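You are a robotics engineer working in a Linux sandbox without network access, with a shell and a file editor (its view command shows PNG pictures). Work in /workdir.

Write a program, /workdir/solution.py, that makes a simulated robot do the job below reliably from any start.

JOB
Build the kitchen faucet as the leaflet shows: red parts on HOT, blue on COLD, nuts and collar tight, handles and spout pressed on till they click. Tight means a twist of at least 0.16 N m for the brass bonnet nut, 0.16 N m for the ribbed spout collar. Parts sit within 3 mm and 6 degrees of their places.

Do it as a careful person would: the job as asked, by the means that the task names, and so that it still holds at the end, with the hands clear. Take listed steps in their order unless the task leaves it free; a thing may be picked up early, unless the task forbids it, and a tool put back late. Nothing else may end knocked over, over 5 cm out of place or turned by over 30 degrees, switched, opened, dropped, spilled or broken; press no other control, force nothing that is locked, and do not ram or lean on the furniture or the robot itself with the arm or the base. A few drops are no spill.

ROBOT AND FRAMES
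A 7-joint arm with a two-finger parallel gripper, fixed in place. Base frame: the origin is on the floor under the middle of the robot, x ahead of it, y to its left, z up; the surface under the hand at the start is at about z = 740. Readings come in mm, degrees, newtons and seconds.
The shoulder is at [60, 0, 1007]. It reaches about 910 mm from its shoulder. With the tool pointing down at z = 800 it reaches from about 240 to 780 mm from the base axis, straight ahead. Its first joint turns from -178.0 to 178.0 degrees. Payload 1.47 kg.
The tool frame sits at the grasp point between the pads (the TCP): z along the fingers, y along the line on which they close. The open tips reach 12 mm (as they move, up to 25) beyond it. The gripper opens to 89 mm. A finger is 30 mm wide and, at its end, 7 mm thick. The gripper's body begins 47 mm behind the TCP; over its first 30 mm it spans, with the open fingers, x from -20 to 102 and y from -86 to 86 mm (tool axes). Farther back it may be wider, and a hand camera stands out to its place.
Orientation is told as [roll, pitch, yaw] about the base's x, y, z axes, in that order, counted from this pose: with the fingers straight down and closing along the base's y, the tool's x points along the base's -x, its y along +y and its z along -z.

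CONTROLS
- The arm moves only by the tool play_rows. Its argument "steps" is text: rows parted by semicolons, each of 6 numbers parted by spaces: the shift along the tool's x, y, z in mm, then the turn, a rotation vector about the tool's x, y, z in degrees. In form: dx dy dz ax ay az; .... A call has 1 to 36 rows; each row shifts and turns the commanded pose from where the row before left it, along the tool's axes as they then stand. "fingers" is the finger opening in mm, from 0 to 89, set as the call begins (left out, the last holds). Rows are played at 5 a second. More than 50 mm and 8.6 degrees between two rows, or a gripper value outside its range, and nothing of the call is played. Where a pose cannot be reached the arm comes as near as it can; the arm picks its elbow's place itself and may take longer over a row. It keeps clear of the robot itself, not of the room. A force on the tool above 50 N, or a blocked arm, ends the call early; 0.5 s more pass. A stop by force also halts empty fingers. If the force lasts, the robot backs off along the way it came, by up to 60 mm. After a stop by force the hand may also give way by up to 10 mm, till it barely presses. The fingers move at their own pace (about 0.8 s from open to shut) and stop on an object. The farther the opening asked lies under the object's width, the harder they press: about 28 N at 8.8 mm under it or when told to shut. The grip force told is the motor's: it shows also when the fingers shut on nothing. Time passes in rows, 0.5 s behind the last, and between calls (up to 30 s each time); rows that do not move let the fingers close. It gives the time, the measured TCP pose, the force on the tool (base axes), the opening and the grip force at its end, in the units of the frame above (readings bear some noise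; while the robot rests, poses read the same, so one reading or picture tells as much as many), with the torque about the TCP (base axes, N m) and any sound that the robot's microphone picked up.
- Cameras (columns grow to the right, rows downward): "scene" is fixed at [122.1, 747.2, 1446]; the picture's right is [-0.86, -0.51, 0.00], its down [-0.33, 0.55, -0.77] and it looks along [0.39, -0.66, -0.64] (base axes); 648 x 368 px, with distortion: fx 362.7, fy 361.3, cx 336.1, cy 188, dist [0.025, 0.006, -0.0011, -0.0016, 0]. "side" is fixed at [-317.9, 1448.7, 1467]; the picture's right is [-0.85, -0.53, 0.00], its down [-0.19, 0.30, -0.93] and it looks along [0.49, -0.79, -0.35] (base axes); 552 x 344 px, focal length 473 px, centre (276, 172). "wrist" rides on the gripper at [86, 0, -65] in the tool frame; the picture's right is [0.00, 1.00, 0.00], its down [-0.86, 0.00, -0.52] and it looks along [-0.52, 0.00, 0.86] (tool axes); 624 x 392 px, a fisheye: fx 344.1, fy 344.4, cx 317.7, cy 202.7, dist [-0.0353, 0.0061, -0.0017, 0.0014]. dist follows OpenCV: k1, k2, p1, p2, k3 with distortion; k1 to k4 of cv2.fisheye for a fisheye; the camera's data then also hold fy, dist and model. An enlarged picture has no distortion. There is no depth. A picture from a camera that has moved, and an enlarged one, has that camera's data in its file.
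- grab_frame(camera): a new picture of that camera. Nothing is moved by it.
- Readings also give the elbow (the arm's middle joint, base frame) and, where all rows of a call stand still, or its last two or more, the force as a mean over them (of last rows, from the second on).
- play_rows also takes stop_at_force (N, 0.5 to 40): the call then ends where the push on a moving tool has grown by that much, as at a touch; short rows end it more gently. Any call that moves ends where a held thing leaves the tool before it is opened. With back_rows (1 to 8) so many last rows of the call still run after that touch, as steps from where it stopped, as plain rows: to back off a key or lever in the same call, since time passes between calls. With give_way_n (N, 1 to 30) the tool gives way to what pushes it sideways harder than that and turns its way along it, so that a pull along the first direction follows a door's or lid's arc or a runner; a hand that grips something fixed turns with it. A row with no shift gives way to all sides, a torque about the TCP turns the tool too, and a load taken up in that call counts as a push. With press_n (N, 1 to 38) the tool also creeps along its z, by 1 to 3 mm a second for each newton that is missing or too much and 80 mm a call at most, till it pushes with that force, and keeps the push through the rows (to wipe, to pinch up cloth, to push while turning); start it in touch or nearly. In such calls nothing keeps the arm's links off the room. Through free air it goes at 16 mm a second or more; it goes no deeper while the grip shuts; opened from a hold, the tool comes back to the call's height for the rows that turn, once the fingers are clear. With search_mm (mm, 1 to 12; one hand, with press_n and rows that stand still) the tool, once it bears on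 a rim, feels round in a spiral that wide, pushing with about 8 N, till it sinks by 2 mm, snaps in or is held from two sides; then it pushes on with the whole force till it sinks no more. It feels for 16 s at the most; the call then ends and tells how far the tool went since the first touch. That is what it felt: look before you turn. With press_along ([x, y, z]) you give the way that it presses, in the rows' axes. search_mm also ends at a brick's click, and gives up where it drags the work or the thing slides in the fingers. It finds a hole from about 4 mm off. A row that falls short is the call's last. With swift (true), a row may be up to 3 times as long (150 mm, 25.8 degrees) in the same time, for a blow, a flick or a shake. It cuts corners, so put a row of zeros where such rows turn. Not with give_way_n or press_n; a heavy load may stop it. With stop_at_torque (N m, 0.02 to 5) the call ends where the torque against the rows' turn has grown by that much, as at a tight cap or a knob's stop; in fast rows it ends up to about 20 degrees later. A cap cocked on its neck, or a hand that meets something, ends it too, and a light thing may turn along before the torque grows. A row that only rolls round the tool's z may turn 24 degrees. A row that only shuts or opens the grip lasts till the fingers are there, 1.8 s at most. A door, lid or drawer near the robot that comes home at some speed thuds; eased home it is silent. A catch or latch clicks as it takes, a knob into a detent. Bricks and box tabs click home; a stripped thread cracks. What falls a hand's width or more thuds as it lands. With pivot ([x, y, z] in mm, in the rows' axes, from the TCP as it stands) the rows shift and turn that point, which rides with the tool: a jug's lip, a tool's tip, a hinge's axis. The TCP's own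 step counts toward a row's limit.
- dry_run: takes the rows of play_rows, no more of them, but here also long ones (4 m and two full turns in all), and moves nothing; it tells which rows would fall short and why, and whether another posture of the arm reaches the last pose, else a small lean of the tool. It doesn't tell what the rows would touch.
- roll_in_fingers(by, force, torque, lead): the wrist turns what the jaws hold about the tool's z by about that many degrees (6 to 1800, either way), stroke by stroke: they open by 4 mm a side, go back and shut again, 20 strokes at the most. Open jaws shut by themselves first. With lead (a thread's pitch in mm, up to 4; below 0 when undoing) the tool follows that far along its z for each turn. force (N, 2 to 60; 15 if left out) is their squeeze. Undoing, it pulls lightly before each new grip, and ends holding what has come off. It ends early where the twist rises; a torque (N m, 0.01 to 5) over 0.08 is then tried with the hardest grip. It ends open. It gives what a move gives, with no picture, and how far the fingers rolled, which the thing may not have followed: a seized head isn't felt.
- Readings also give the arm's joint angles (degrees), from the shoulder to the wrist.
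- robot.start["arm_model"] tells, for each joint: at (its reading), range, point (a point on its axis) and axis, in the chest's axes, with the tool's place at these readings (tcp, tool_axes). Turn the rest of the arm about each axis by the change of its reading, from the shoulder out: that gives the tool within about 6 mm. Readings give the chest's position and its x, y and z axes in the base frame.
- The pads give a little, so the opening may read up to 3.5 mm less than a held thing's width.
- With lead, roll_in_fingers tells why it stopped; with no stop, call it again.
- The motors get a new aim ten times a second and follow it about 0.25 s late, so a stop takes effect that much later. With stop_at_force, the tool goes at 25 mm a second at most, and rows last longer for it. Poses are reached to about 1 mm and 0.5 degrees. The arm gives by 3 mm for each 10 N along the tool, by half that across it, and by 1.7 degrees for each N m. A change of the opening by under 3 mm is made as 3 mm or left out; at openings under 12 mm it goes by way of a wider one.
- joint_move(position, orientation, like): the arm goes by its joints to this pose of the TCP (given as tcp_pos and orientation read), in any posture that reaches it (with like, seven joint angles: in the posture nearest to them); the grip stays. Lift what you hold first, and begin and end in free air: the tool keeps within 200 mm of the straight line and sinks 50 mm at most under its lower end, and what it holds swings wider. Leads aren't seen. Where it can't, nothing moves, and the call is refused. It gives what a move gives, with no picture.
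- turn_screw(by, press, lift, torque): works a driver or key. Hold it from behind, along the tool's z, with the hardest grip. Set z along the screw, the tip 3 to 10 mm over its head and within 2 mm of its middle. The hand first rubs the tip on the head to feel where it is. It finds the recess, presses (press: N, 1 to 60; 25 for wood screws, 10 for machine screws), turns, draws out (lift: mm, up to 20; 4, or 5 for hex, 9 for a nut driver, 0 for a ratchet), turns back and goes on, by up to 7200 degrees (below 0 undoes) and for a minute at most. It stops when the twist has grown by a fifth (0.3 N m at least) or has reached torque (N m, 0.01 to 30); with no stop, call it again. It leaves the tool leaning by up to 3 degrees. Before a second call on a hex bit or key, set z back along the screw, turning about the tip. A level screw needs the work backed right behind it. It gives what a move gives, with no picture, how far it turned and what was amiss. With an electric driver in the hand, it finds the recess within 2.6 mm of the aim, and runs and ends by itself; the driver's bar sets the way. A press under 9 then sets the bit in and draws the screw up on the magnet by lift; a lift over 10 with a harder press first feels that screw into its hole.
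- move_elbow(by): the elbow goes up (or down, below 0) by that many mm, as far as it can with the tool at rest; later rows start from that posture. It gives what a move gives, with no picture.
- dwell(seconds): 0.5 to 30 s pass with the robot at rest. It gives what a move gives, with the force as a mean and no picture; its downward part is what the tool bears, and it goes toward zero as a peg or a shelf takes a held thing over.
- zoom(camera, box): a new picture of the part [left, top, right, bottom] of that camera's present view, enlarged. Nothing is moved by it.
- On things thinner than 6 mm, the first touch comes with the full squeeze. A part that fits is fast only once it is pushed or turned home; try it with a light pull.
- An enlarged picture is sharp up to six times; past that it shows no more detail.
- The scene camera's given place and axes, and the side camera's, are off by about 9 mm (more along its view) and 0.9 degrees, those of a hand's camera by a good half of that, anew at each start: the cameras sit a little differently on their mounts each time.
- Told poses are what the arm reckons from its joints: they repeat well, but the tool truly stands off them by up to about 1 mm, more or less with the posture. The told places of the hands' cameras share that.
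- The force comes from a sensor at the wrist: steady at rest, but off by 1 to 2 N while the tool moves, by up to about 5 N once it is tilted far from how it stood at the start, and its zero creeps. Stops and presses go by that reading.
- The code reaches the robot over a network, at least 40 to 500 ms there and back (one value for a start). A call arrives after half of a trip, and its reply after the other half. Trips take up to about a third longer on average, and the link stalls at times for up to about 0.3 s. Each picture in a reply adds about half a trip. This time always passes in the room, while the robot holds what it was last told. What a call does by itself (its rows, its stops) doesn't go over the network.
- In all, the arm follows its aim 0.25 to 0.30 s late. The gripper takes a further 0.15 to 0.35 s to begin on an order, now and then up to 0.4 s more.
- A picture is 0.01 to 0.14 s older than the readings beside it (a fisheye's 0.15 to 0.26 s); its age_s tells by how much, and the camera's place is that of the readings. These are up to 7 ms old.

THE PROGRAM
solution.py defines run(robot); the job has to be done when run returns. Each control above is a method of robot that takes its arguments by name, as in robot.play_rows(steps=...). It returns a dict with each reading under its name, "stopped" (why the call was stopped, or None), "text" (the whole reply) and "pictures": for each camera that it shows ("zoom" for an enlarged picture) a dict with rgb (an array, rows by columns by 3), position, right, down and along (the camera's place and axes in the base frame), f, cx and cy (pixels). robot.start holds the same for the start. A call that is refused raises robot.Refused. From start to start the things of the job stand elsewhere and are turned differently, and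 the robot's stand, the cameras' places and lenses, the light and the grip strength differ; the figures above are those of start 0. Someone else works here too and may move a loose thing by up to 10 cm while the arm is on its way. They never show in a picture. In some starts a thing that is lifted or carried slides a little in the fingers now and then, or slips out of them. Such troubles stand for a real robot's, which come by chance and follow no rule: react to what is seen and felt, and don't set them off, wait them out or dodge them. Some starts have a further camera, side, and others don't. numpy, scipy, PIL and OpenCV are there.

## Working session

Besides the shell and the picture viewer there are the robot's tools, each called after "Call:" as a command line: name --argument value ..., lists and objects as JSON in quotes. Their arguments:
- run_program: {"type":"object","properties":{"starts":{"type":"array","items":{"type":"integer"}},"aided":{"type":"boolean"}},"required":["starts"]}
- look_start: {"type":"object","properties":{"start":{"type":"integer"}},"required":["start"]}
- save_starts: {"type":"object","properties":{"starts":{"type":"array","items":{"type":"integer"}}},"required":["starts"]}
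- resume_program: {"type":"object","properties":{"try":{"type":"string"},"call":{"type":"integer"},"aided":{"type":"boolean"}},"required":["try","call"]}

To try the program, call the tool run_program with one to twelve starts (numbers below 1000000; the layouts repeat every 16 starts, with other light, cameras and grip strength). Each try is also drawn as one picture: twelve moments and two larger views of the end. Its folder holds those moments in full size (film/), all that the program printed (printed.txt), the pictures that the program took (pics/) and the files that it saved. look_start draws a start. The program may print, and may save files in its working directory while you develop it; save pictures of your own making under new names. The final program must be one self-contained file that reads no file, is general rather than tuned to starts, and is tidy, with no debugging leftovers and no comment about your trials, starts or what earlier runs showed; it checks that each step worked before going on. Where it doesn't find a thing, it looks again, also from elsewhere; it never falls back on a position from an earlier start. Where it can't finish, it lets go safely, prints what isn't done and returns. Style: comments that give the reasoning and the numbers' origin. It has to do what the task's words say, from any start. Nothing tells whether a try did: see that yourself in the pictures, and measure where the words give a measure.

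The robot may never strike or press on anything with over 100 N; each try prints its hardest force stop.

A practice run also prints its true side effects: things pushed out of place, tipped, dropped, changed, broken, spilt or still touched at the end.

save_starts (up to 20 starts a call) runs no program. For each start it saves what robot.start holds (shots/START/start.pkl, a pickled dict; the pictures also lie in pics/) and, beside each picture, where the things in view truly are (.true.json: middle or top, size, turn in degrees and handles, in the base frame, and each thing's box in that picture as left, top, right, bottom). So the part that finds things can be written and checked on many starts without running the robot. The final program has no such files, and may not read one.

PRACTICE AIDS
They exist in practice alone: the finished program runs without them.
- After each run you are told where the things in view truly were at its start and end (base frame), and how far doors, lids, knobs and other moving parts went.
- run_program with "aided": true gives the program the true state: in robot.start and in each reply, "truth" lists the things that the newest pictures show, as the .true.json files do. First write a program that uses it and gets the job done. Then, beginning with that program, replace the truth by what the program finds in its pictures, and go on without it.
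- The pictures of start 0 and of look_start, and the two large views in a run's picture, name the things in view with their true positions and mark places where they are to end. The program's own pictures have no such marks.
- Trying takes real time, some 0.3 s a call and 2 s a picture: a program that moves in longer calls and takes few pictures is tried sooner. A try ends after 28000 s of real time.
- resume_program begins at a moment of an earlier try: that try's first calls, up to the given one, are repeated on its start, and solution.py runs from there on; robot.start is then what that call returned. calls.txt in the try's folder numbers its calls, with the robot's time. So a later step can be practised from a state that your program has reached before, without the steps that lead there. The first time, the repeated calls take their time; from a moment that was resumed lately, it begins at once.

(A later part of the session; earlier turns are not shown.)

View /tmp/m_scene0.png

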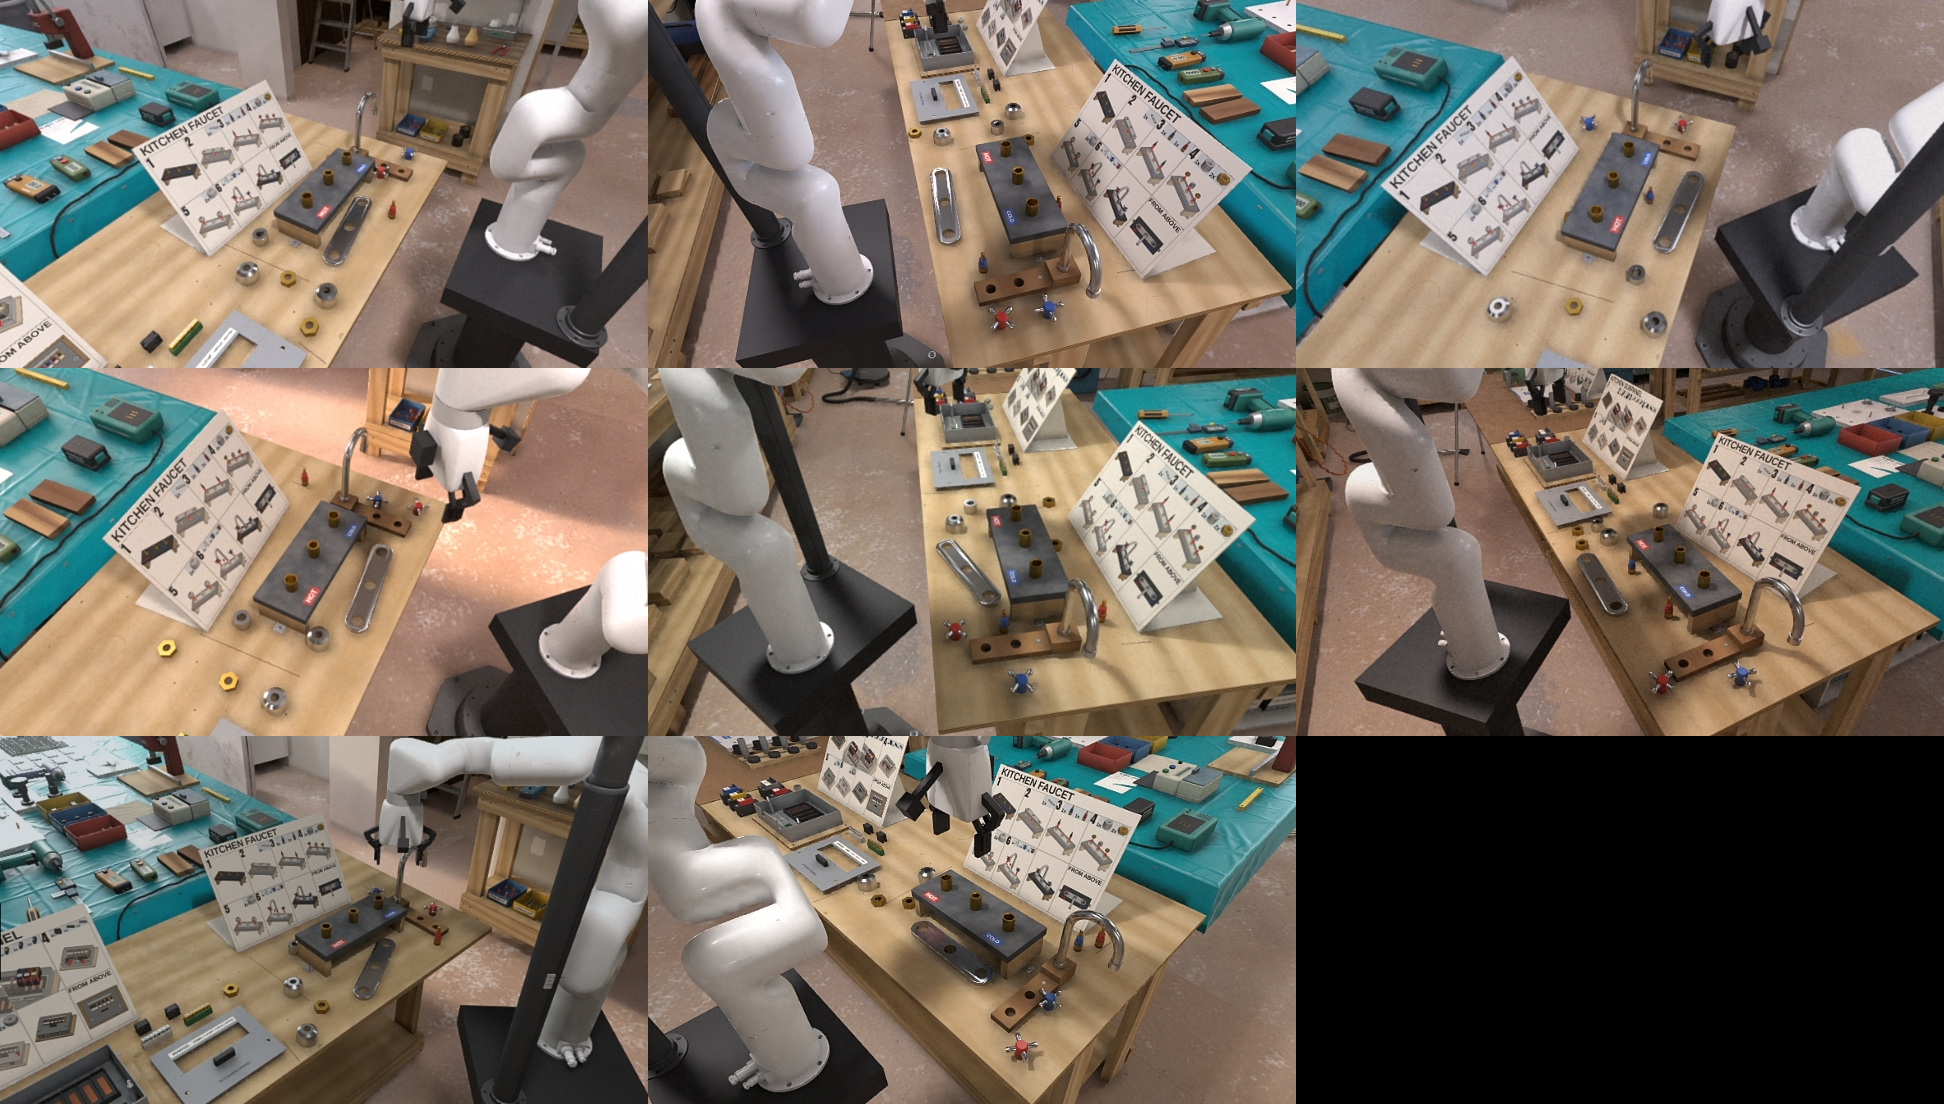

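View /tmp/m_wrist0.png

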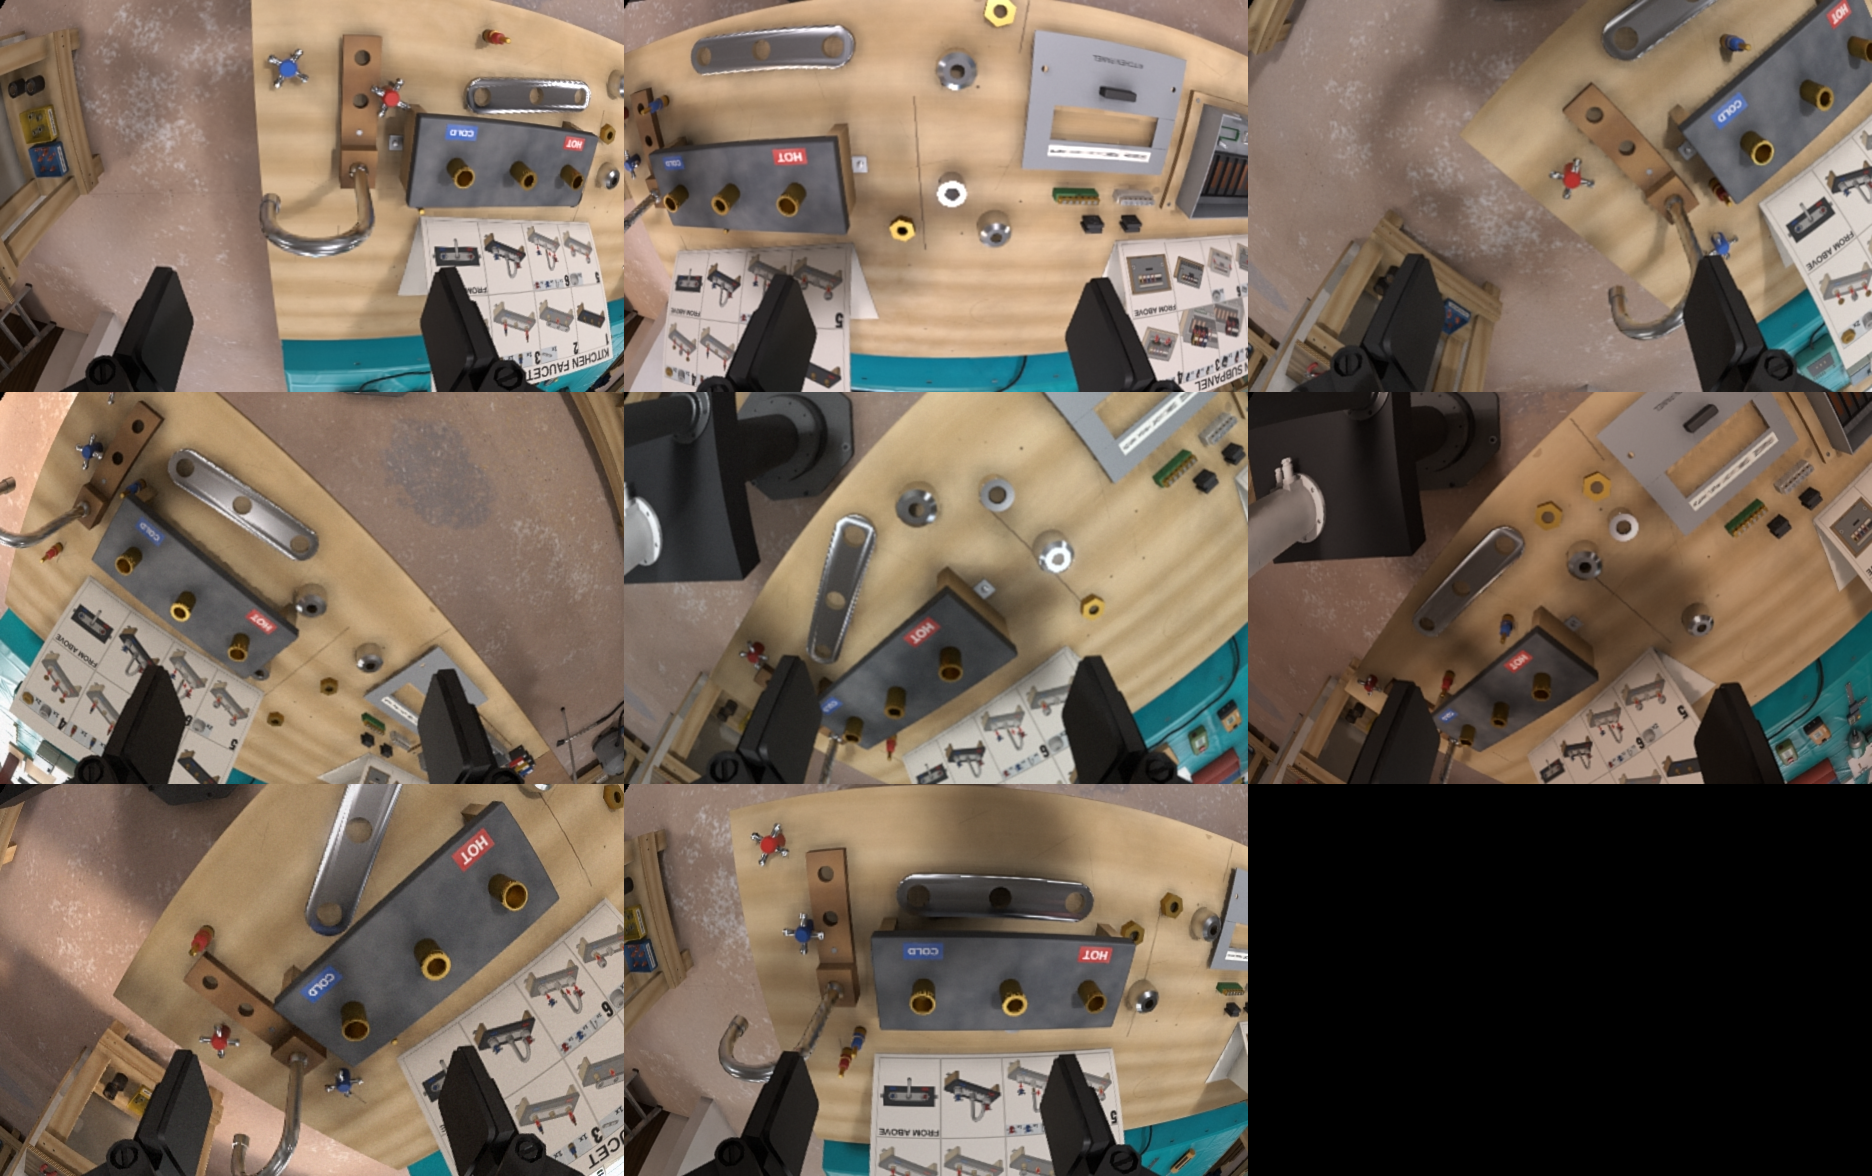

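View /tmp/m_scene1.png

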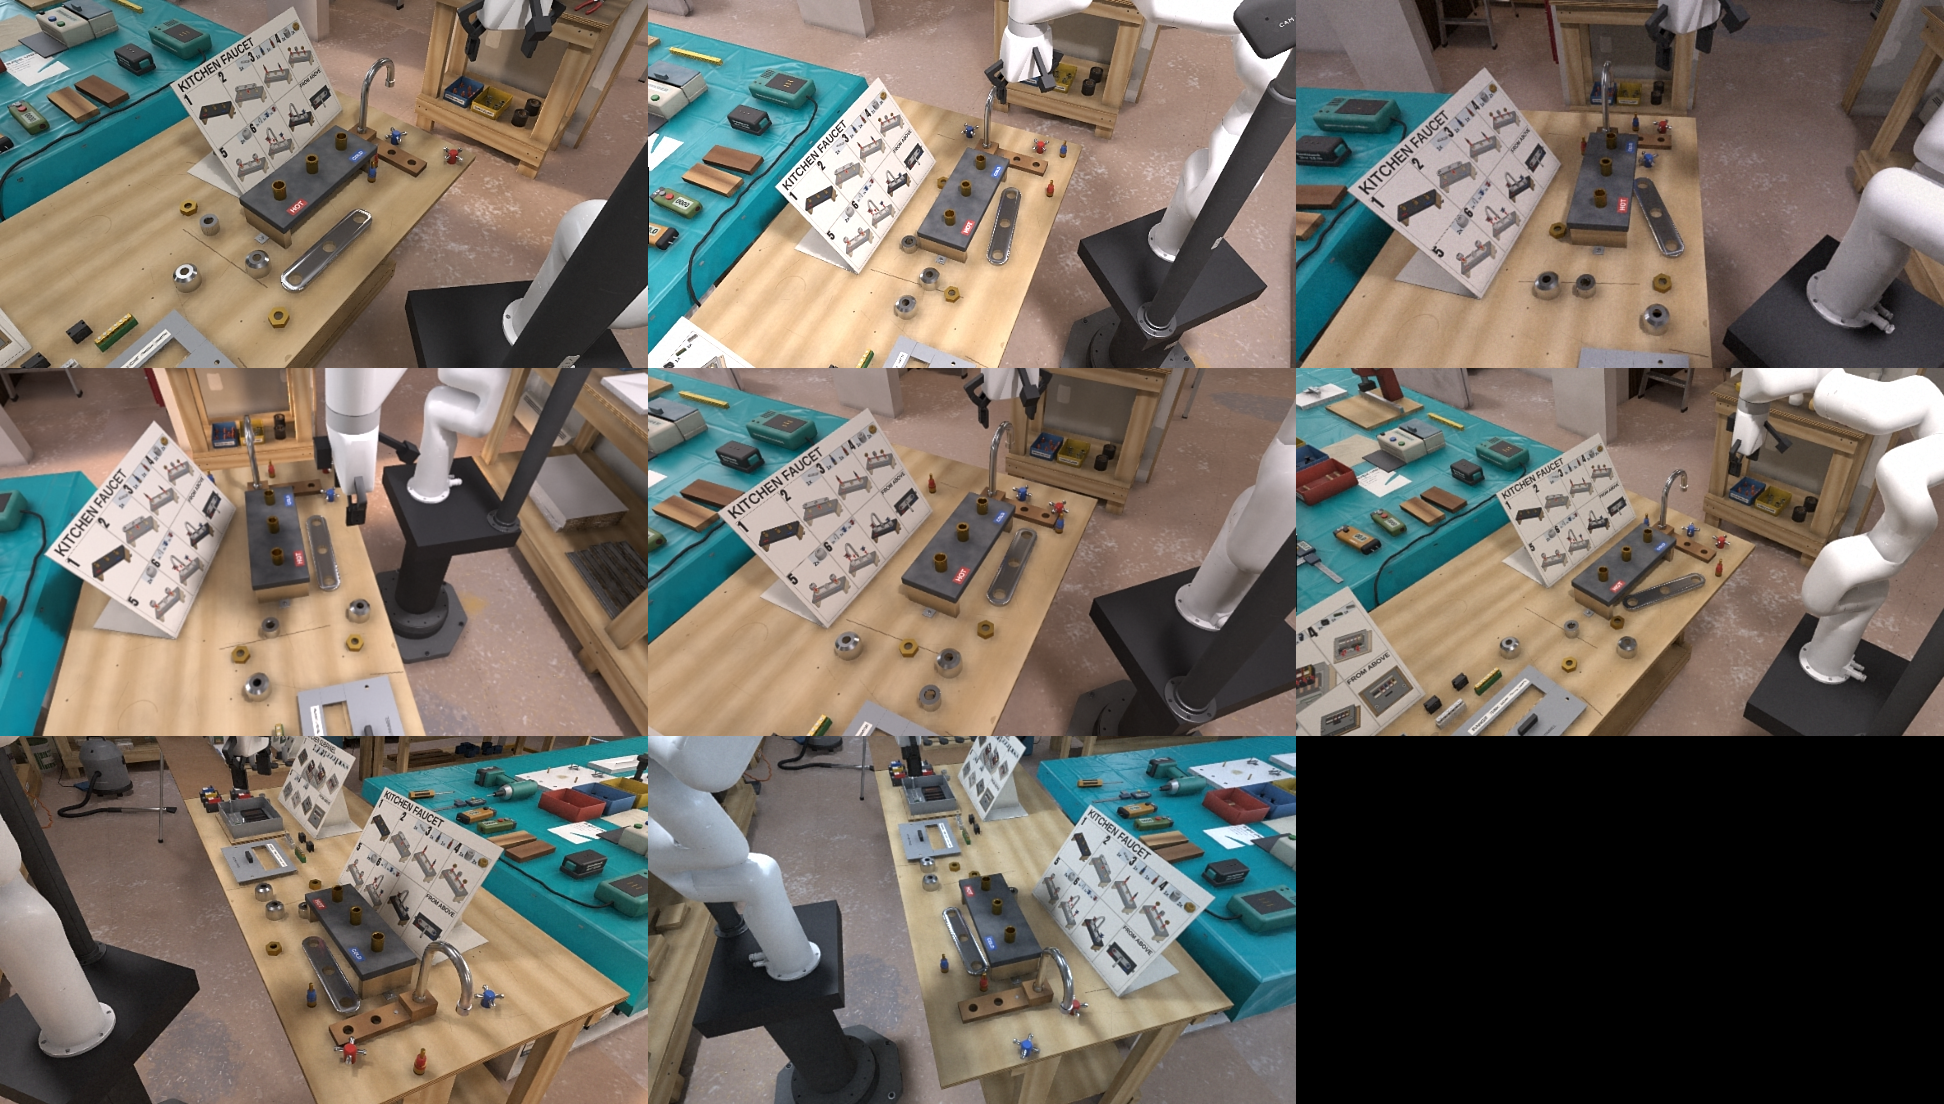

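```bash
cd /workdir; cat > solution.py <<'E'
import numpy as np
from PIL import Image
def run(robot):
    r=robot.zoom(camera='scene',box=[300,20,460,150])
    print(r['text']); print({k:v for k,v in r['pictures']['zoom'].items() if k!='rgb'}, r['pictures']['zoom']['rgb'].shape)
    r=robot.joint_move(position=[520,20,1020],orientation=[0,-25,0])
    print(r['text'])
    r=robot.grab_frame(camera='wrist')
    print(r['text'])
    r=robot.play_rows(steps='0 0 -5 0 0 0',fingers=89)
    print(r['text'], list(r['pictures']), list(r))
    for b in ([150,120,310,220],[310,120,470,220],[150,200,310,300],[310,200,470,300],[100,50,520,392]):
        r=robot.zoom(camera='wrist',box=b)
        print({k:v for k,v in r['pictures']['zoom'].items() if k!='rgb'}, r['pictures']['zoom']['rgb'].shape)
    print(r.get('truth'))
    print([a for a in dir(robot) if not a.startswith('_')])
E
```

```text
(no output)
```

Call:
run_program --starts '[7]' --aided true

```text
start 7: the program ran to its end; ended at 3 s after 9 calls; force stops 0; side effects: none; picture: runs/002_start7/film.png
truly, at the start (base frame, mm): chrome deck plate middle [439.0, 2.0, 746.0], turned -91.0 degrees; red valve cartridge middle [705.0, -227.0, 771.0], turned -52.0 degrees; chrome bell cover middle [586.0, 260.0, 758.0], turned -56.0 degrees; blue valve cartridge middle [659.0, -199.0, 771.0], turned -45.0 degrees; chrome bell cover middle [449.0, 353.0, 758.0], turned -97.0 degrees; brass bonnet nut middle [429.0, 271.0, 747.0], turned 173.0 degrees; brass bonnet nut middle [481.0, 207.0, 747.0], turned -143.0 degrees; red cross handle middle [357.0, -285.0, 756.0], turned 147.0 degrees; blue cross handle middle [481.0, -253.0, 756.0], turned -8.0 degrees; gooseneck spout middle [560.0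, -272.0, 847.0], turned 0.0 degrees
truly, at the end (base frame, mm): chrome deck plate middle [439.0, 2.0, 746.0], turned -91.0 degrees; red valve cartridge middle [705.0, -227.0, 771.0], turned -52.0 degrees; chrome bell cover middle [586.0, 260.0, 758.0], turned -56.0 degrees; blue valve cartridge middle [659.0, -199.0, 771.0], turned -45.0 degrees; chrome bell cover middle [449.0, 353.0, 758.0], turned -97.0 degrees; brass bonnet nut middle [429.0, 271.0, 747.0], turned 173.0 degrees; brass bonnet nut middle [481.0, 207.0, 747.0], turned -143.0 degrees; red cross handle middle [357.0, -285.0, 756.0], turned 147.0 degrees; blue cross handle middle [481.0, -253.0, 756.0], turned -8.0 degrees; ribbed spout collar middle [620.0, 35.0, 755.0], turned -47.0 degrees; gooseneck spout middle [560.0, -272.0, 847.0], turned 0.0 degrees; faucet leaflet middle [800.0, 30.0, 873.0], turned -90.0 degrees
1047.9]), 'right': array([-0.0022,  1.    ,  0.0033]), 'down': array([ 0.5601, -0.0015,  0.8284]), 'along': array([ 0.8284,  0.0036, -0.5601]), 'f': 1173.7, 'cx': 650.0, 'cy': 128.3, 'age_s': 0.185} (624, 624, 3)
{'position': array([ 412.1,   20.6, 1047.9]), 'right': array([-0.0022,  1.    ,  0.0033]), 'down': array([ 0.5601, -0.0015,  0.8284]), 'along': array([ 0.8284,  0.0037, -0.5601]), 'f': 1206.1, 'cx': 27.8, 'cy': 126.7, 'age_s': 0.198} (624, 624, 3)
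{'position': array([ 412.1,   20.6, 1047.9]), 'right': array([-0.0022,  1.    ,  0.0033]), 'down': array([ 0.5601, -0.0015,  0.8284]), 'along': array([ 0.8284,  0.0036, -0.5601]), 'f': 376.1, 'cx': 328.1, 'cy': 277.7, 'age_s': 0.167} (624, 624, 3)
[{'name': 'chrome deck plate', 'centre': [439.0, 2.0, 746.0], 'size': [256.0, 56.0, 12.0], 'yaw': -91.0, 'tilt': 0, 'foot_top_z': [740.0, 752.0]}, {'name': 'red valve cartridge', 'centre': [705.0, -227.0, 771.0], 'size': [20.0, 20.0, 62.0], 'yaw': -52.0, 'tilt': 0, 'foot_top_z': [740.0, 802.0]}, {'name': 'chrome bell cover', 'centre': [586.0, 260.0, 758.0], 'size': [49.0, 49.0, 36.0], 'yaw': -56.0, 'tilt': 0, 'foot_top_z': [740.0, 776.0]}, {'name': 'blue valve cartridge', 'centre': [659.0, -199.0, 771.0], 'size': [20.0, 20.0, 62.0], 'yaw': -45.0, 'tilt': 0, 'foot_top_z': [740.0, 802.0]}, {'name': 'chrome bell cover', 'centre': [449.0, 353.0, 758.0], 'size': [49.0, 49.0, 36.0], 'yaw': -97.0, 'tilt': 0, 'foot_top_z': [740.0, 776.0]}, {'name': 'brass bonnet nut', 'centre': [429.0, 271.0, 747.0], 'size': [34.0, 39.0, 15.0], 'yaw': 173.0, 'tilt': 0, 'foot_top_z': [740.0, 755.0]}, {'name': 'brass bonnet nut', 'centre': [481.0, 207.0, 747.0], 'size': [34.0, 39.0, 15.0], 'yaw': -143.0, 'tilt': 0, 'foot_top_z': [740.0, 755.0]}, {'name': 'red cross handle', 'centre': [357.0, -285.0, 756.0], 'size': [58.0, 58.0, 33.0], 'yaw': 147.0, 'tilt': 0, 'foot_top_z': [740.0, 773.0]}, {'name': 'blue cross handle', 'centre': [481.0, -253.0, 756.0], 'size': [58.0, 58.0, 33.0], 'yaw': -8.0, 'tilt': 0, 'foot_top_z': [740.0, 773.0]}, {'name': 'ribbed spout collar', 'centre': [620.0, 35.0, 755.0], 'size': [37.0, 38.0, 30.0], 'yaw': -47.0, 'tilt': 0, 'foot_top_z': [740.0, 770.0]}, {'name': 'gooseneck spout', 'centre': [560.0, -272.0, 847.0], 'size': [27.0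, 135.0, 216.0], 'yaw': 0.0, 'tilt': 2, 'foot_top_z': [737.0, 957.0]}, {'name': 'faucet leaflet', 'centre': [800.0, 30.0, 873.0], 'size': [420.0, 193.0, 265.0], 'yaw': -90.0, 'tilt': 0, 'foot_top_z': [740.0, 1005.0]}]
['Refused', 'start']
```

```bash
cd /workdir; ls -R runs | head -60; cat runs/002_start7/printed.txt | head -70; cat runs/002_start7/calls.txt
```

```text
runs:
002_start7

runs/002_start7:
calls.txt
film
film.png
pics
printed.txt
solution.py

runs/002_start7/film:
00_0s.png
01_0s.png
02_0s.png
03_0s.png
04_0s.png
05_0s.png
06_3s.png
07_3s.png
08_3s.png
09_3s.png
10_3s.png
11_3s.png

runs/002_start7/pics:
000_scene.json
000_scene.png
000_side.json
000_side.png
000_wrist.json
000_wrist.png
001_zoom.json
001_zoom.png
003_wrist.json
003_wrist.png
005_zoom.json
005_zoom.png
006_zoom.json
006_zoom.png
007_zoom.json
007_zoom.png
008_zoom.json
008_zoom.png
009_zoom.json
009_zoom.png
2.87 times; it has an f, cx and cy of its own
{'position': array([   7.5, -515.6, 1428.3]), 'right': array([ 0.7007, -0.7135,  0.    ]), 'down': array([-0.4761, -0.4675, -0.7448]), 'along': array([ 0.5314,  0.5219, -0.6672]), 'f': 1184.5, 'cx': 198.2, 'cy': 481.1, 'age_s': 0.075} (372, 648, 3)
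clock: 1.6
tcp_pos: [519.7, 20.3, 1020.2]
orientation: [0.2, -24.7, 0.0]
ft_force: [0.0, -0.3, 0.2]
moment: [0.02, -0.01, 0.01]
finger_gap: 88.7
finger_force: 0.1
joint angles: [-82.1, -62.6, 60.5, 131.5, 67.5, 73.1, 136.3]
elbow: [71.1, 252.0, 1165.0]
chest position: [-0.1, -0.0, 1007.1]
chest axes: [[1.0, 0.0001, 0.0], [-0.0001, 1.0, 0.0], [0.0, 0.0, 1.0]]
taken
clock: 2.5
tcp_pos: [518.2, 19.7, 1024.6]
orientation: [0.2, -24.8, 0.0]
ft_force: [0.1, -0.1, 0.1]
moment: [0.0, 0.02, -0.01]
finger_gap: 88.7
finger_force: 0.0
joint angles: [-81.8, -62.6, 59.8, 131.4, 67.0, 73.4, 136.4]
elbow: [69.1, 251.9, 1165.0]
joints allow a turn about the tool's z of: [40.0, -350.0]
chest position: [-0.1, -0.0, 1007.1]
chest axes: [[1.0, 0.0, 0.0], [0.0, 1.0, 0.0], [0.0, 0.0, 1.0]] [] ['stopped', 'text', 'clock', 'tcp_pos', 'orientation', 'ft_force', 'moment', 'finger_gap', 'finger_force', 'joint angles', 'elbow', "joints allow a turn about the tool's z of", 'chest position', 'chest axes', 'truth', 'pictures']
{'position': array([ 412. ,   20.6, 1048. ]), 'right': array([-0.002,  1.   ,  0.003]), 'down': array([ 0.5599, -0.0014,  0.8285]), 'along': array([ 0.8285,  0.0033, -0.5599]), 'f': 1185.7, 'cx': 650.3, 'cy': 439.2, 'age_s': 0.19} (624, 624, 3)
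{'position': array([ 412.1,   20.6, 1047.9]), 'right': array([-0.0021,  1.    ,  0.0032]), 'down': array([ 0.5601, -0.0014,  0.8284]), 'along': array([ 0.8284,  0.0035, -0.5601]), 'f': 1218.8, 'cx': 27.6, 'cy': 440.6, 'age_s': 0.183} (624, 624, 3)
{'position': array([ 412.1,   20.6, 1047.9]), 'right': array([-0.0022,  1.    ,  0.0033]), 'down': array([ 0.5601, -0.0015,  0.8284]), 'along': array([ 0.8284,  0.0036, -0.5601]), 'f': 1173.7, 'cx': 650.0, 'cy': 128.3, 'age_s': 0.185} (624, 624, 3)
{'position': array([ 412.1,   20.6, 1047.9]), 'right': array([-0.0022,  1.    ,  0.0033]), 'down': array([ 0.5601, -0.0015,  0.8284]), 'along': array([ 0.8284,  0.0037, -0.5601]), 'f': 1206.1, 'cx': 27.8, 'cy': 126.7, 'age_s': 0.198} (624, 624, 3)
{'position': array([ 412.1,   20.6, 1047.9]), 'right': array([-0.0022,  1.    ,  0.0033]), 'down': array([ 0.5601, -0.0015,  0.8284]), 'along': array([ 0.8284,  0.0036, -0.5601]), 'f': 376.1, 'cx': 328.1, 'cy': 277.7, 'age_s': 0.167} (624, 624, 3)
[{'name': 'chrome deck plate', 'centre': [439.0, 2.0, 746.0], 'size': [256.0, 56.0, 12.0], 'yaw': -91.0, 'tilt': 0, 'foot_top_z': [740.0, 752.0]}, {'name': 'red valve cartridge', 'centre': [705.0, -227.0, 771.0], 'size': [20.0, 20.0, 62.0], 'yaw': -52.0, 'tilt': 0, 'foot_top_z': [740.0, 802.0]}, {'name': 'chrome bell cover', 'centre': [586.0, 260.0, 758.0], 'size': [49.0, 49.0, 36.0], 'yaw': -56.0, 'tilt': 0, 'foot_top_z': [740.0, 776.0]}, {'name': 'blue valve cartridge', 'centre': [659.0, -199.0, 771.0], 'size': [20.0, 20.0, 62.0], 'yaw': -45.0, 'tilt': 0, 'foot_top_z': [740.0, 802.0]}, {'name': 'chrome bell cover', 'centre': [449.0, 353.0, 758.0], 'size': [49.0, 49.0, 36.0], 'yaw': -97.0, 'tilt': 0, 'foot_top_z': [740.0, 776.0]}, {'name': 'brass bonnet nut', 'centre': [429.0, 271.0, 747.0], 'size':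 [34.0, 39.0, 15.0], 'yaw': 173.0, 'tilt': 0, 'foot_top_z': [740.0, 755.0]}, {'name': 'brass bonnet nut', 'centre': [481.0, 207.0, 747.0], 'size': [34.0, 39.0, 15.0], 'yaw': -143.0, 'tilt': 0, 'foot_top_z': [740.0, 755.0]}, {'name': 'red cross handle', 'centre': [357.0, -285.0, 756.0], 'size': [58.0, 58.0, 33.0], 'yaw': 147.0, 'tilt': 0, 'foot_top_z': [740.0, 773.0]}, {'name': 'blue cross handle', 'centre': [481.0, -253.0, 756.0], 'size': [58.0, 58.0, 33.0], 'yaw': -8.0, 'tilt': 0, 'foot_top_z': [740.0, 773.0]}, {'name': 'ribbed spout collar', 'centre': [620.0, 35.0, 755.0], 'size': [37.0, 38.0, 30.0], 'yaw': -47.0, 'tilt': 0, 'foot_top_z': [740.0, 770.0]}, {'name': 'gooseneck spout', 'centre': [560.0, -272.0, 847.0], 'size': [27.0, 135.0, 216.0], 'yaw': 0.0, 'tilt': 2, 'foot_top_z': [737.0, 957.0]}, {'name': 'faucet leaflet', 'centre': [800.0, 30.0, 873.0], 'size': [420.0, 193.0, 265.0], 'yaw': -90.0, 'tilt': 0, 'foot_top_z': [740.0, 1005.0]}]
['Refused', 'start']
1 0.1 s zoom
2 1.6 s joint_move
3 1.7 s grab_frame
4 2.5 s play_rows
5 2.6 s zoom
6 2.8 s zoom
7 3.0 s zoom
8 3.2 s zoom
9 3.3 s zoom
```

```bash
cd /workdir; python3 - <<'E'
from PIL import Image
d='runs/002_start7/pics/'
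M=Image.new('RGB',(1248,1248))
for i,n in enumerate([8,7,6,5]):
    M.paste(Image.open(d+f'00{n}_zoom.png').rotate(180),((i%2)*624,(i//2)*624))
M.save('/tmp/a.png')
Image.open(d+'009_zoom.png').rotate(180).resize((1248,1248),Image.LANCZOS).save('/tmp/b.png')
E
```

```text
(no output)
```

View /tmp/a.png

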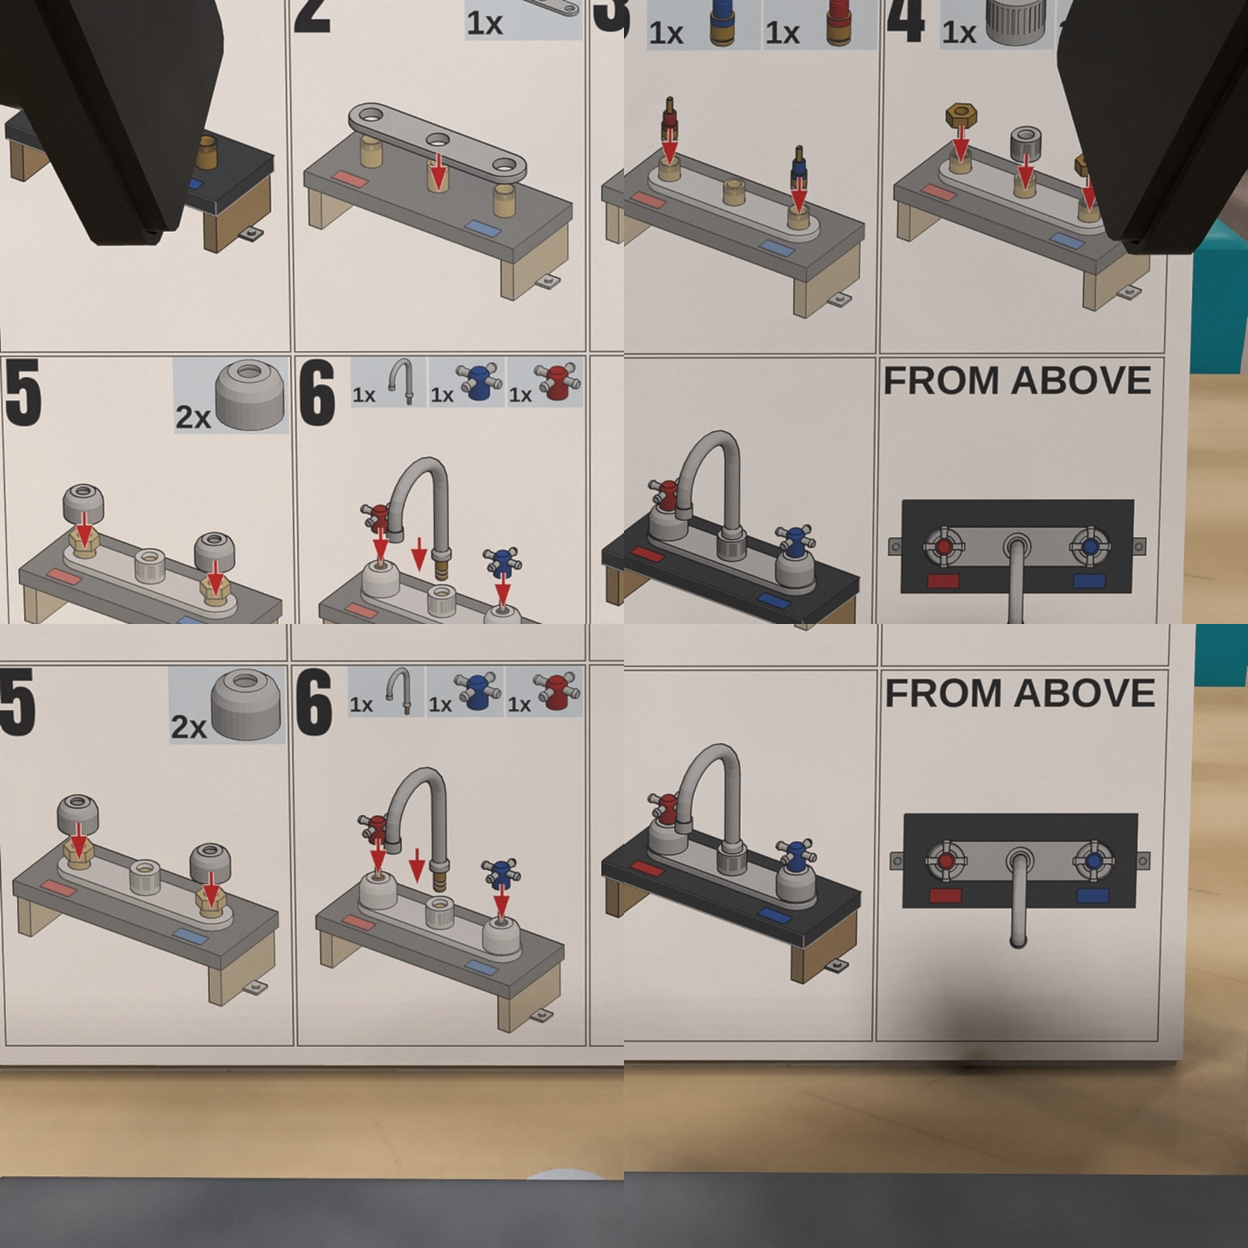

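View /workdir/runs/002_start7/film.png

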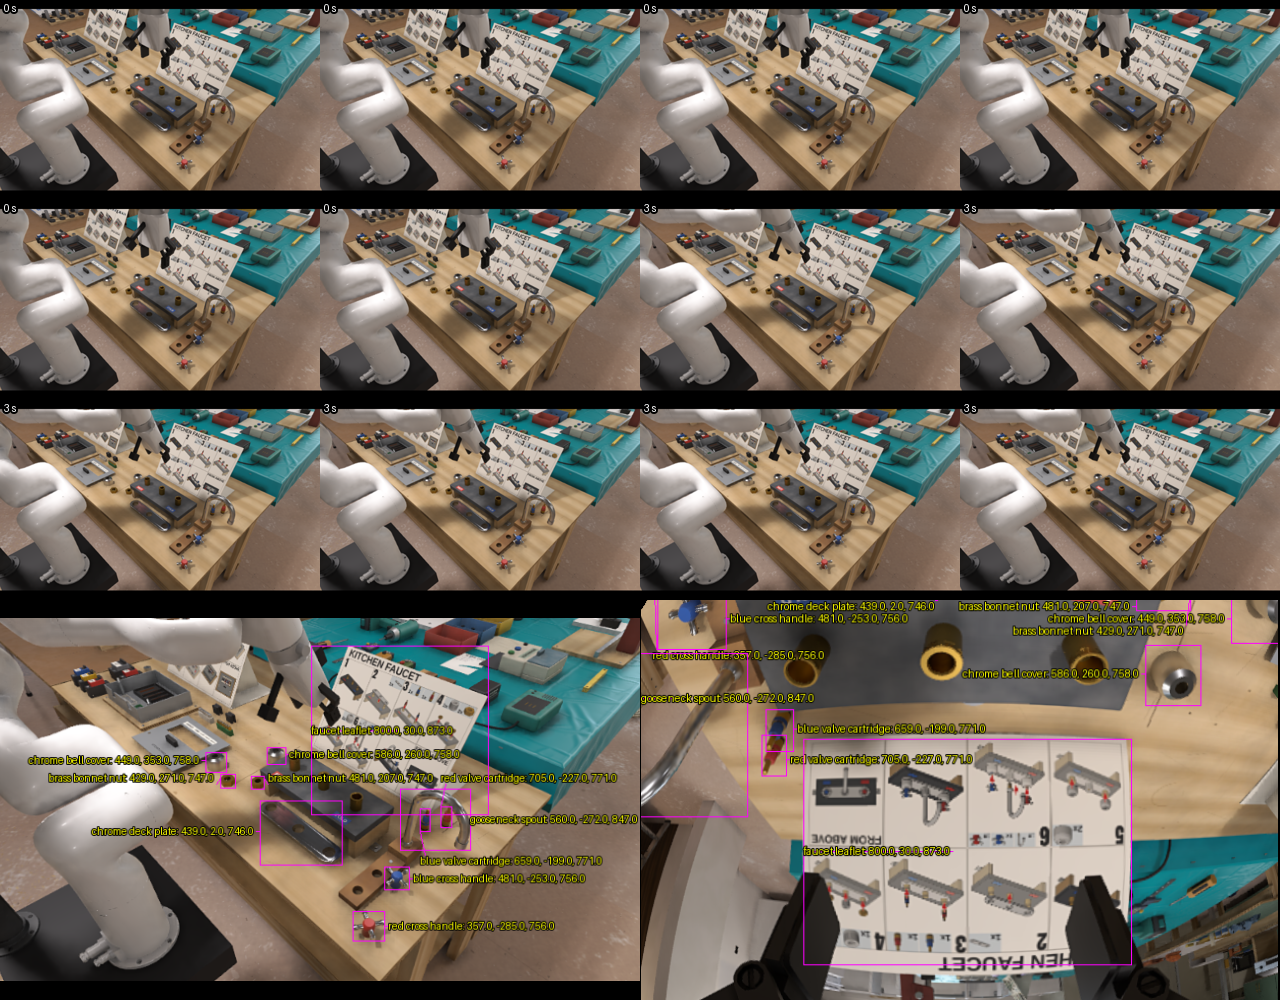

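```bash
mkdir -p /workdir/dev; cd /workdir; cat > dev/lib0.py <<'E'
import numpy as np, cv2, pickle, math
from scipy.spatial.transform import Rotation as Rot
R0=np.diag([-1.,1.,-1.])
def Rof(o): return Rot.from_euler('xyz',o,degrees=True).as_matrix()@R0
def Oof(R): return Rot.from_matrix(R@R0).as_euler('xyz',degrees=True)
class Arm:
    def __init__(s,robot):
        s.robot=robot; s.r=robot.start; s.n=0
    @property
    def p(s): return np.array(s.r['tcp_pos'],float)
    @property
    def R(s): return Rof(s.r['orientation'])
    def show(s,tag=''):
        r=s.r
        extra=[l for l in r['text'].split('\n') if l.split(':')[0] not in ('clock','tcp_pos','orientation','ft_force','moment','finger_gap','finger_force','joint angles','elbow','chest position','chest axes',"joints allow a turn about the tool's z of")]
        print(tag,r['clock'],r['tcp_pos'],r['orientation'],'F',r['ft_force'],'M',r['moment'],'gap',r['finger_gap'],r['finger_force'],r['stopped'],extra)
    def rows(s,p,R,step=30,ang=7):
        p0,Ra=s.p,s.R
        rv=Rot.from_matrix(Ra.T@R).as_rotvec()
        n=int(max(1,math.ceil(np.linalg.norm(p-p0)/step),math.ceil(np.degrees(np.linalg.norm(rv))/ang)))
        out=[]
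        for i in range(n):
            Ri=Ra@Rot.from_rotvec(rv*i/n).as_matrix()
            out.append(list(Ri.T@(p-p0)/n)+list(np.degrees(rv)/n))
        return out
    def play(s,rows,**k):
        s.r=s.robot.play_rows(steps='; '.join(' '.join('%.3f'%v for v in r) for r in rows),**k); return s.r
    def go(s,p,R=None,step=30,**k):
        p=np.array(p,float); R=s.R if R is None else (Rof(R) if len(np.shape(R))==1 else R)
        while True:
            rows=s.rows(p,R,step)
            s.play(rows[:36],**k)
            if len(rows)<=36 or s.r['stopped']: break
        return s.r
    def jm(s,p,o,**k):
        s.r=s.robot.joint_move(position=[float(v) for v in p],orientation=[float(v) for v in o],**k)
    def grip(s,g):
        s.play([[0]*6],fingers=g)
    def keep(s,r,name,tag):
        pic=dict(r['pictures'][name]); pic['tcp']=s.p; pic['R']=s.R; pic['truth']=r.get('truth'); pic['gap']=s.r['finger_gap']
        pickle.dump(pic,open(f'{tag}.pkl','wb')); return pic
    def shot(s,tag,cam='wrist'):
        return s.keep(s.robot.grab_frame(camera=cam),cam,tag)
    def zoom(s,tag,box,cam='wrist'):
        return s.keep(s.robot.zoom(camera=cam,box=[int(v) for v in box]),'zoom',tag)
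    def lookat(s,X,d,o):
        R=Rof(o); al=R@np.array([-0.5183,0,0.8552])
        cam=np.array(X)-d*al
        s.go(cam-R@np.array([86,0,-65.]),R)
E
cat > dev/e1.py <<'E'
def run(robot):
    a=Arm(robot); a.show()
    # start 11: bench square to the robot
    def z(tag,X,d,o,half):
        a.lookat(X,d,o); a.show(tag)
        a.zoom(tag,[318-half,203-half,318+half,203+half])
    a.go([450,180,1080],[0,0,0])
    z('deck_top',[560,180,810],380,[0,31.2,0],190)
    z('deck_top2',[560,180,810],230,[0,31.2,0],52)
    z('deck_top3',[560,282,810],230,[0,31.2,0],52)
    z('deck_front',[560,180,810],300,[0,-20,0],190)
    z('pipe_front',[560,180,830],220,[0,-20,0],52)
    z('pipe_front2',[560,282,830],220,[0,-20,0],52)
    z('plate',[415,186,746],230,[0,0,0],190)
    z('nut',[391,462,747],200,[0,0,0],52)
    z('bell',[363,388,758],200,[0,0,0],60)
    z('collar',[566,395,758],200,[0,-10,0],52)
    a.go([450,180,1050],[0,0,0])
    z('handle',[357,-10,758],200,[0,0,0],60)
    z('handle_top',[357,-10,758],220,[0,31.2,0],60)
    z('cart',[515,-146,771],300,[0,-20,0],52)
    z('spout',[560,-122,850],350,[0,-30,0],140)
E
cat dev/lib0.py dev/e1.py > solution.py
```

```text
(no output)
```

Call:
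run_program --starts '[11]' --aided true

```text
start 11: the program crashed; ended at 4 s after 3 calls; force stops 0; side effects: none; picture: runs/003_start11/film.png
truly, at the start (base frame, mm): chrome deck plate middle [415.0, 186.0, 746.0], turned -91.0 degrees; red valve cartridge middle [515.0, -146.0, 771.0], turned -110.0 degrees; chrome bell cover middle [363.0, 388.0, 758.0], turned 148.0 degrees; blue valve cartridge middle [694.0, -133.0, 771.0], turned -164.0 degrees; chrome bell cover middle [603.0, 523.0, 758.0], turned 9.0 degrees; brass bonnet nut middle [635.0, 443.0, 747.0], turned -43.0 degrees; brass bonnet nut middle [391.0, 462.0, 747.0], turned -104.0 degrees; red cross handle middle [347.0, -141.0, 756.0], turned -161.0 degrees; blue cross handle middle [357.0, -10.0, 756.0], turned -125.0 degrees; ribbed spout collar middle [566.0, 395.0, 755.0], turned 140.0 degrees; gooseneck spout middle [560.0, -122.0, 847.0], turned 0.0 degrees; steel panel cover middle [435.0, 667.0, 764.0], turned -90.0 degrees
truly, at the end (base frame, mm): chrome deck plate middle [415.0, 186.0, 746.0], turned -91.0 degrees; red valve cartridge middle [515.0, -146.0, 771.0], turned -110.0 degrees; chrome bell cover middle [363.0, 388.0, 758.0], turned 148.0 degrees; blue valve cartridge middle [694.0, -133.0, 771.0], turned -164.0 degrees; chrome bell cover middle [603.0, 523.0, 758.0], turned 9.0 degrees; brass bonnet nut middle [635.0, 443.0, 747.0], turned -43.0 degrees; brass bonnet nut middle [391.0, 462.0, 747.0], turned -104.0 degrees; red cross handle middle [347.0, -141.0, 756.0], turned -161.0 degrees; blue cross handle middle [357.0, -10.0, 756.0], turned -125.0 degrees; ribbed spout collar middle [566.0, 395.0, 755.0], turned 140.0 degrees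; gooseneck spout middle [560.0, -122.0, 847.0], turned 0.0 degrees; faucet leaflet middle [791.0, 146.0, 873.0], turned -110.0 degrees
 0.0 [393.3, 361.3, 1079.3] [0.0, 0.0, -0.1] F [0.0, 0.0, 0.0] M [0.0, 0.0, 0.0] gap 88.8 0.0 None []
deck_top 4.0 [561.4, 179.1, 1087.2] [-0.2, 23.3, -0.1] F [0.2, -0.1, -0.2] M [0.02, 0.05, -0.02] gap 88.8 0.1 None ['out of reach, approached as far as the arm can: row 5 (row 5: the arm is stretched; short by 14.0 mm and 3.0 degrees)']
Traceback (most recent call last):
  File "solution.py", line 57, in run
    z('deck_top',[560,180,810],380,[0,31.2,0],190)
    ~^^^^^^^^^^^^^^^^^^^^^^^^^^^^^^^^^^^^^^^^^^^^^
  File "solution.py", line 55, in z
    a.zoom(tag,[318-half,203-half,318+half,203+half])
    ~~~~~~^^^^^^^^^^^^^^^^^^^^^^^^^^^^^^^^^^^^^^^^^^^
  File "solution.py", line 45, in zoom
    return s.keep(s.robot.zoom(camera=cam,box=[int(v) for v in box]),'zoom',tag)
                  ~~~~~~~~~~~~^^^^^^^^^^^^^^^^^^^^^^^^^^^^^^^^^^^^^^
Refused: 393 is not a number from 0 to 392
```

Call:
save_starts --starts '[16,19,26,35,1003,500019]'

```text
shots/16: start.pkl, pics/000_scene.true.json, pics/000_wrist.true.json, pics/000_side.true.json
shots/19: start.pkl, pics/000_scene.true.json, pics/000_wrist.true.json, pics/000_side.true.json
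shots/26: start.pkl, pics/000_scene.true.json, pics/000_wrist.true.json, pics/000_side.true.json
shots/35: start.pkl, pics/000_scene.true.json, pics/000_wrist.true.json, pics/000_side.true.json
shots/1003: start.pkl, pics/000_scene.true.json, pics/000_wrist.true.json, pics/000_side.true.json
shots/500019: start.pkl, pics/000_scene.true.json, pics/000_wrist.true.json, pics/000_side.true.json
```

```bash
cd /workdir; cat > dev/e1.py <<'E'
def run(robot):
    a=Arm(robot); a.show()
    def z(tag,X,d,o,half):
        a.lookat(X,d,o); a.show(tag)
        a.zoom(tag,[318-half,203-half,318+half,203+half])
    a.go([450,180,1080],[0,0,0])
    z('deck_top',[530,180,810],330,[0,20,0],185)
    z('deck_top2',[560,180,830],200,[0,31.2,0],52)
    z('deck_top3',[560,282,830],200,[0,31.2,0],52)
    z('deck_front',[560,180,810],300,[0,-20,0],185)
    z('pipe_front',[560,180,830],220,[0,-20,0],52)
    z('pipe_front2',[560,282,830],220,[0,-20,0],52)
    z('plate',[415,186,746],230,[0,0,0],185)
    z('nut',[391,462,747],200,[0,0,0],52)
    z('bell',[363,388,758],200,[0,0,0],60)
    z('collar',[566,395,758],200,[0,-10,0],52)
    a.go([450,180,1050],[0,0,0])
    z('handle',[357,-10,758],200,[0,0,0],60)
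    z('handle_top',[357,-10,758],220,[0,31.2,0],60)
    z('cart',[515,-146,771],300,[0,-20,0],52)
    z('spout',[560,-122,850],350,[0,-30,0],140)
E
cat dev/lib0.py dev/e1.py > solution.py
```

```text
(no output)
```

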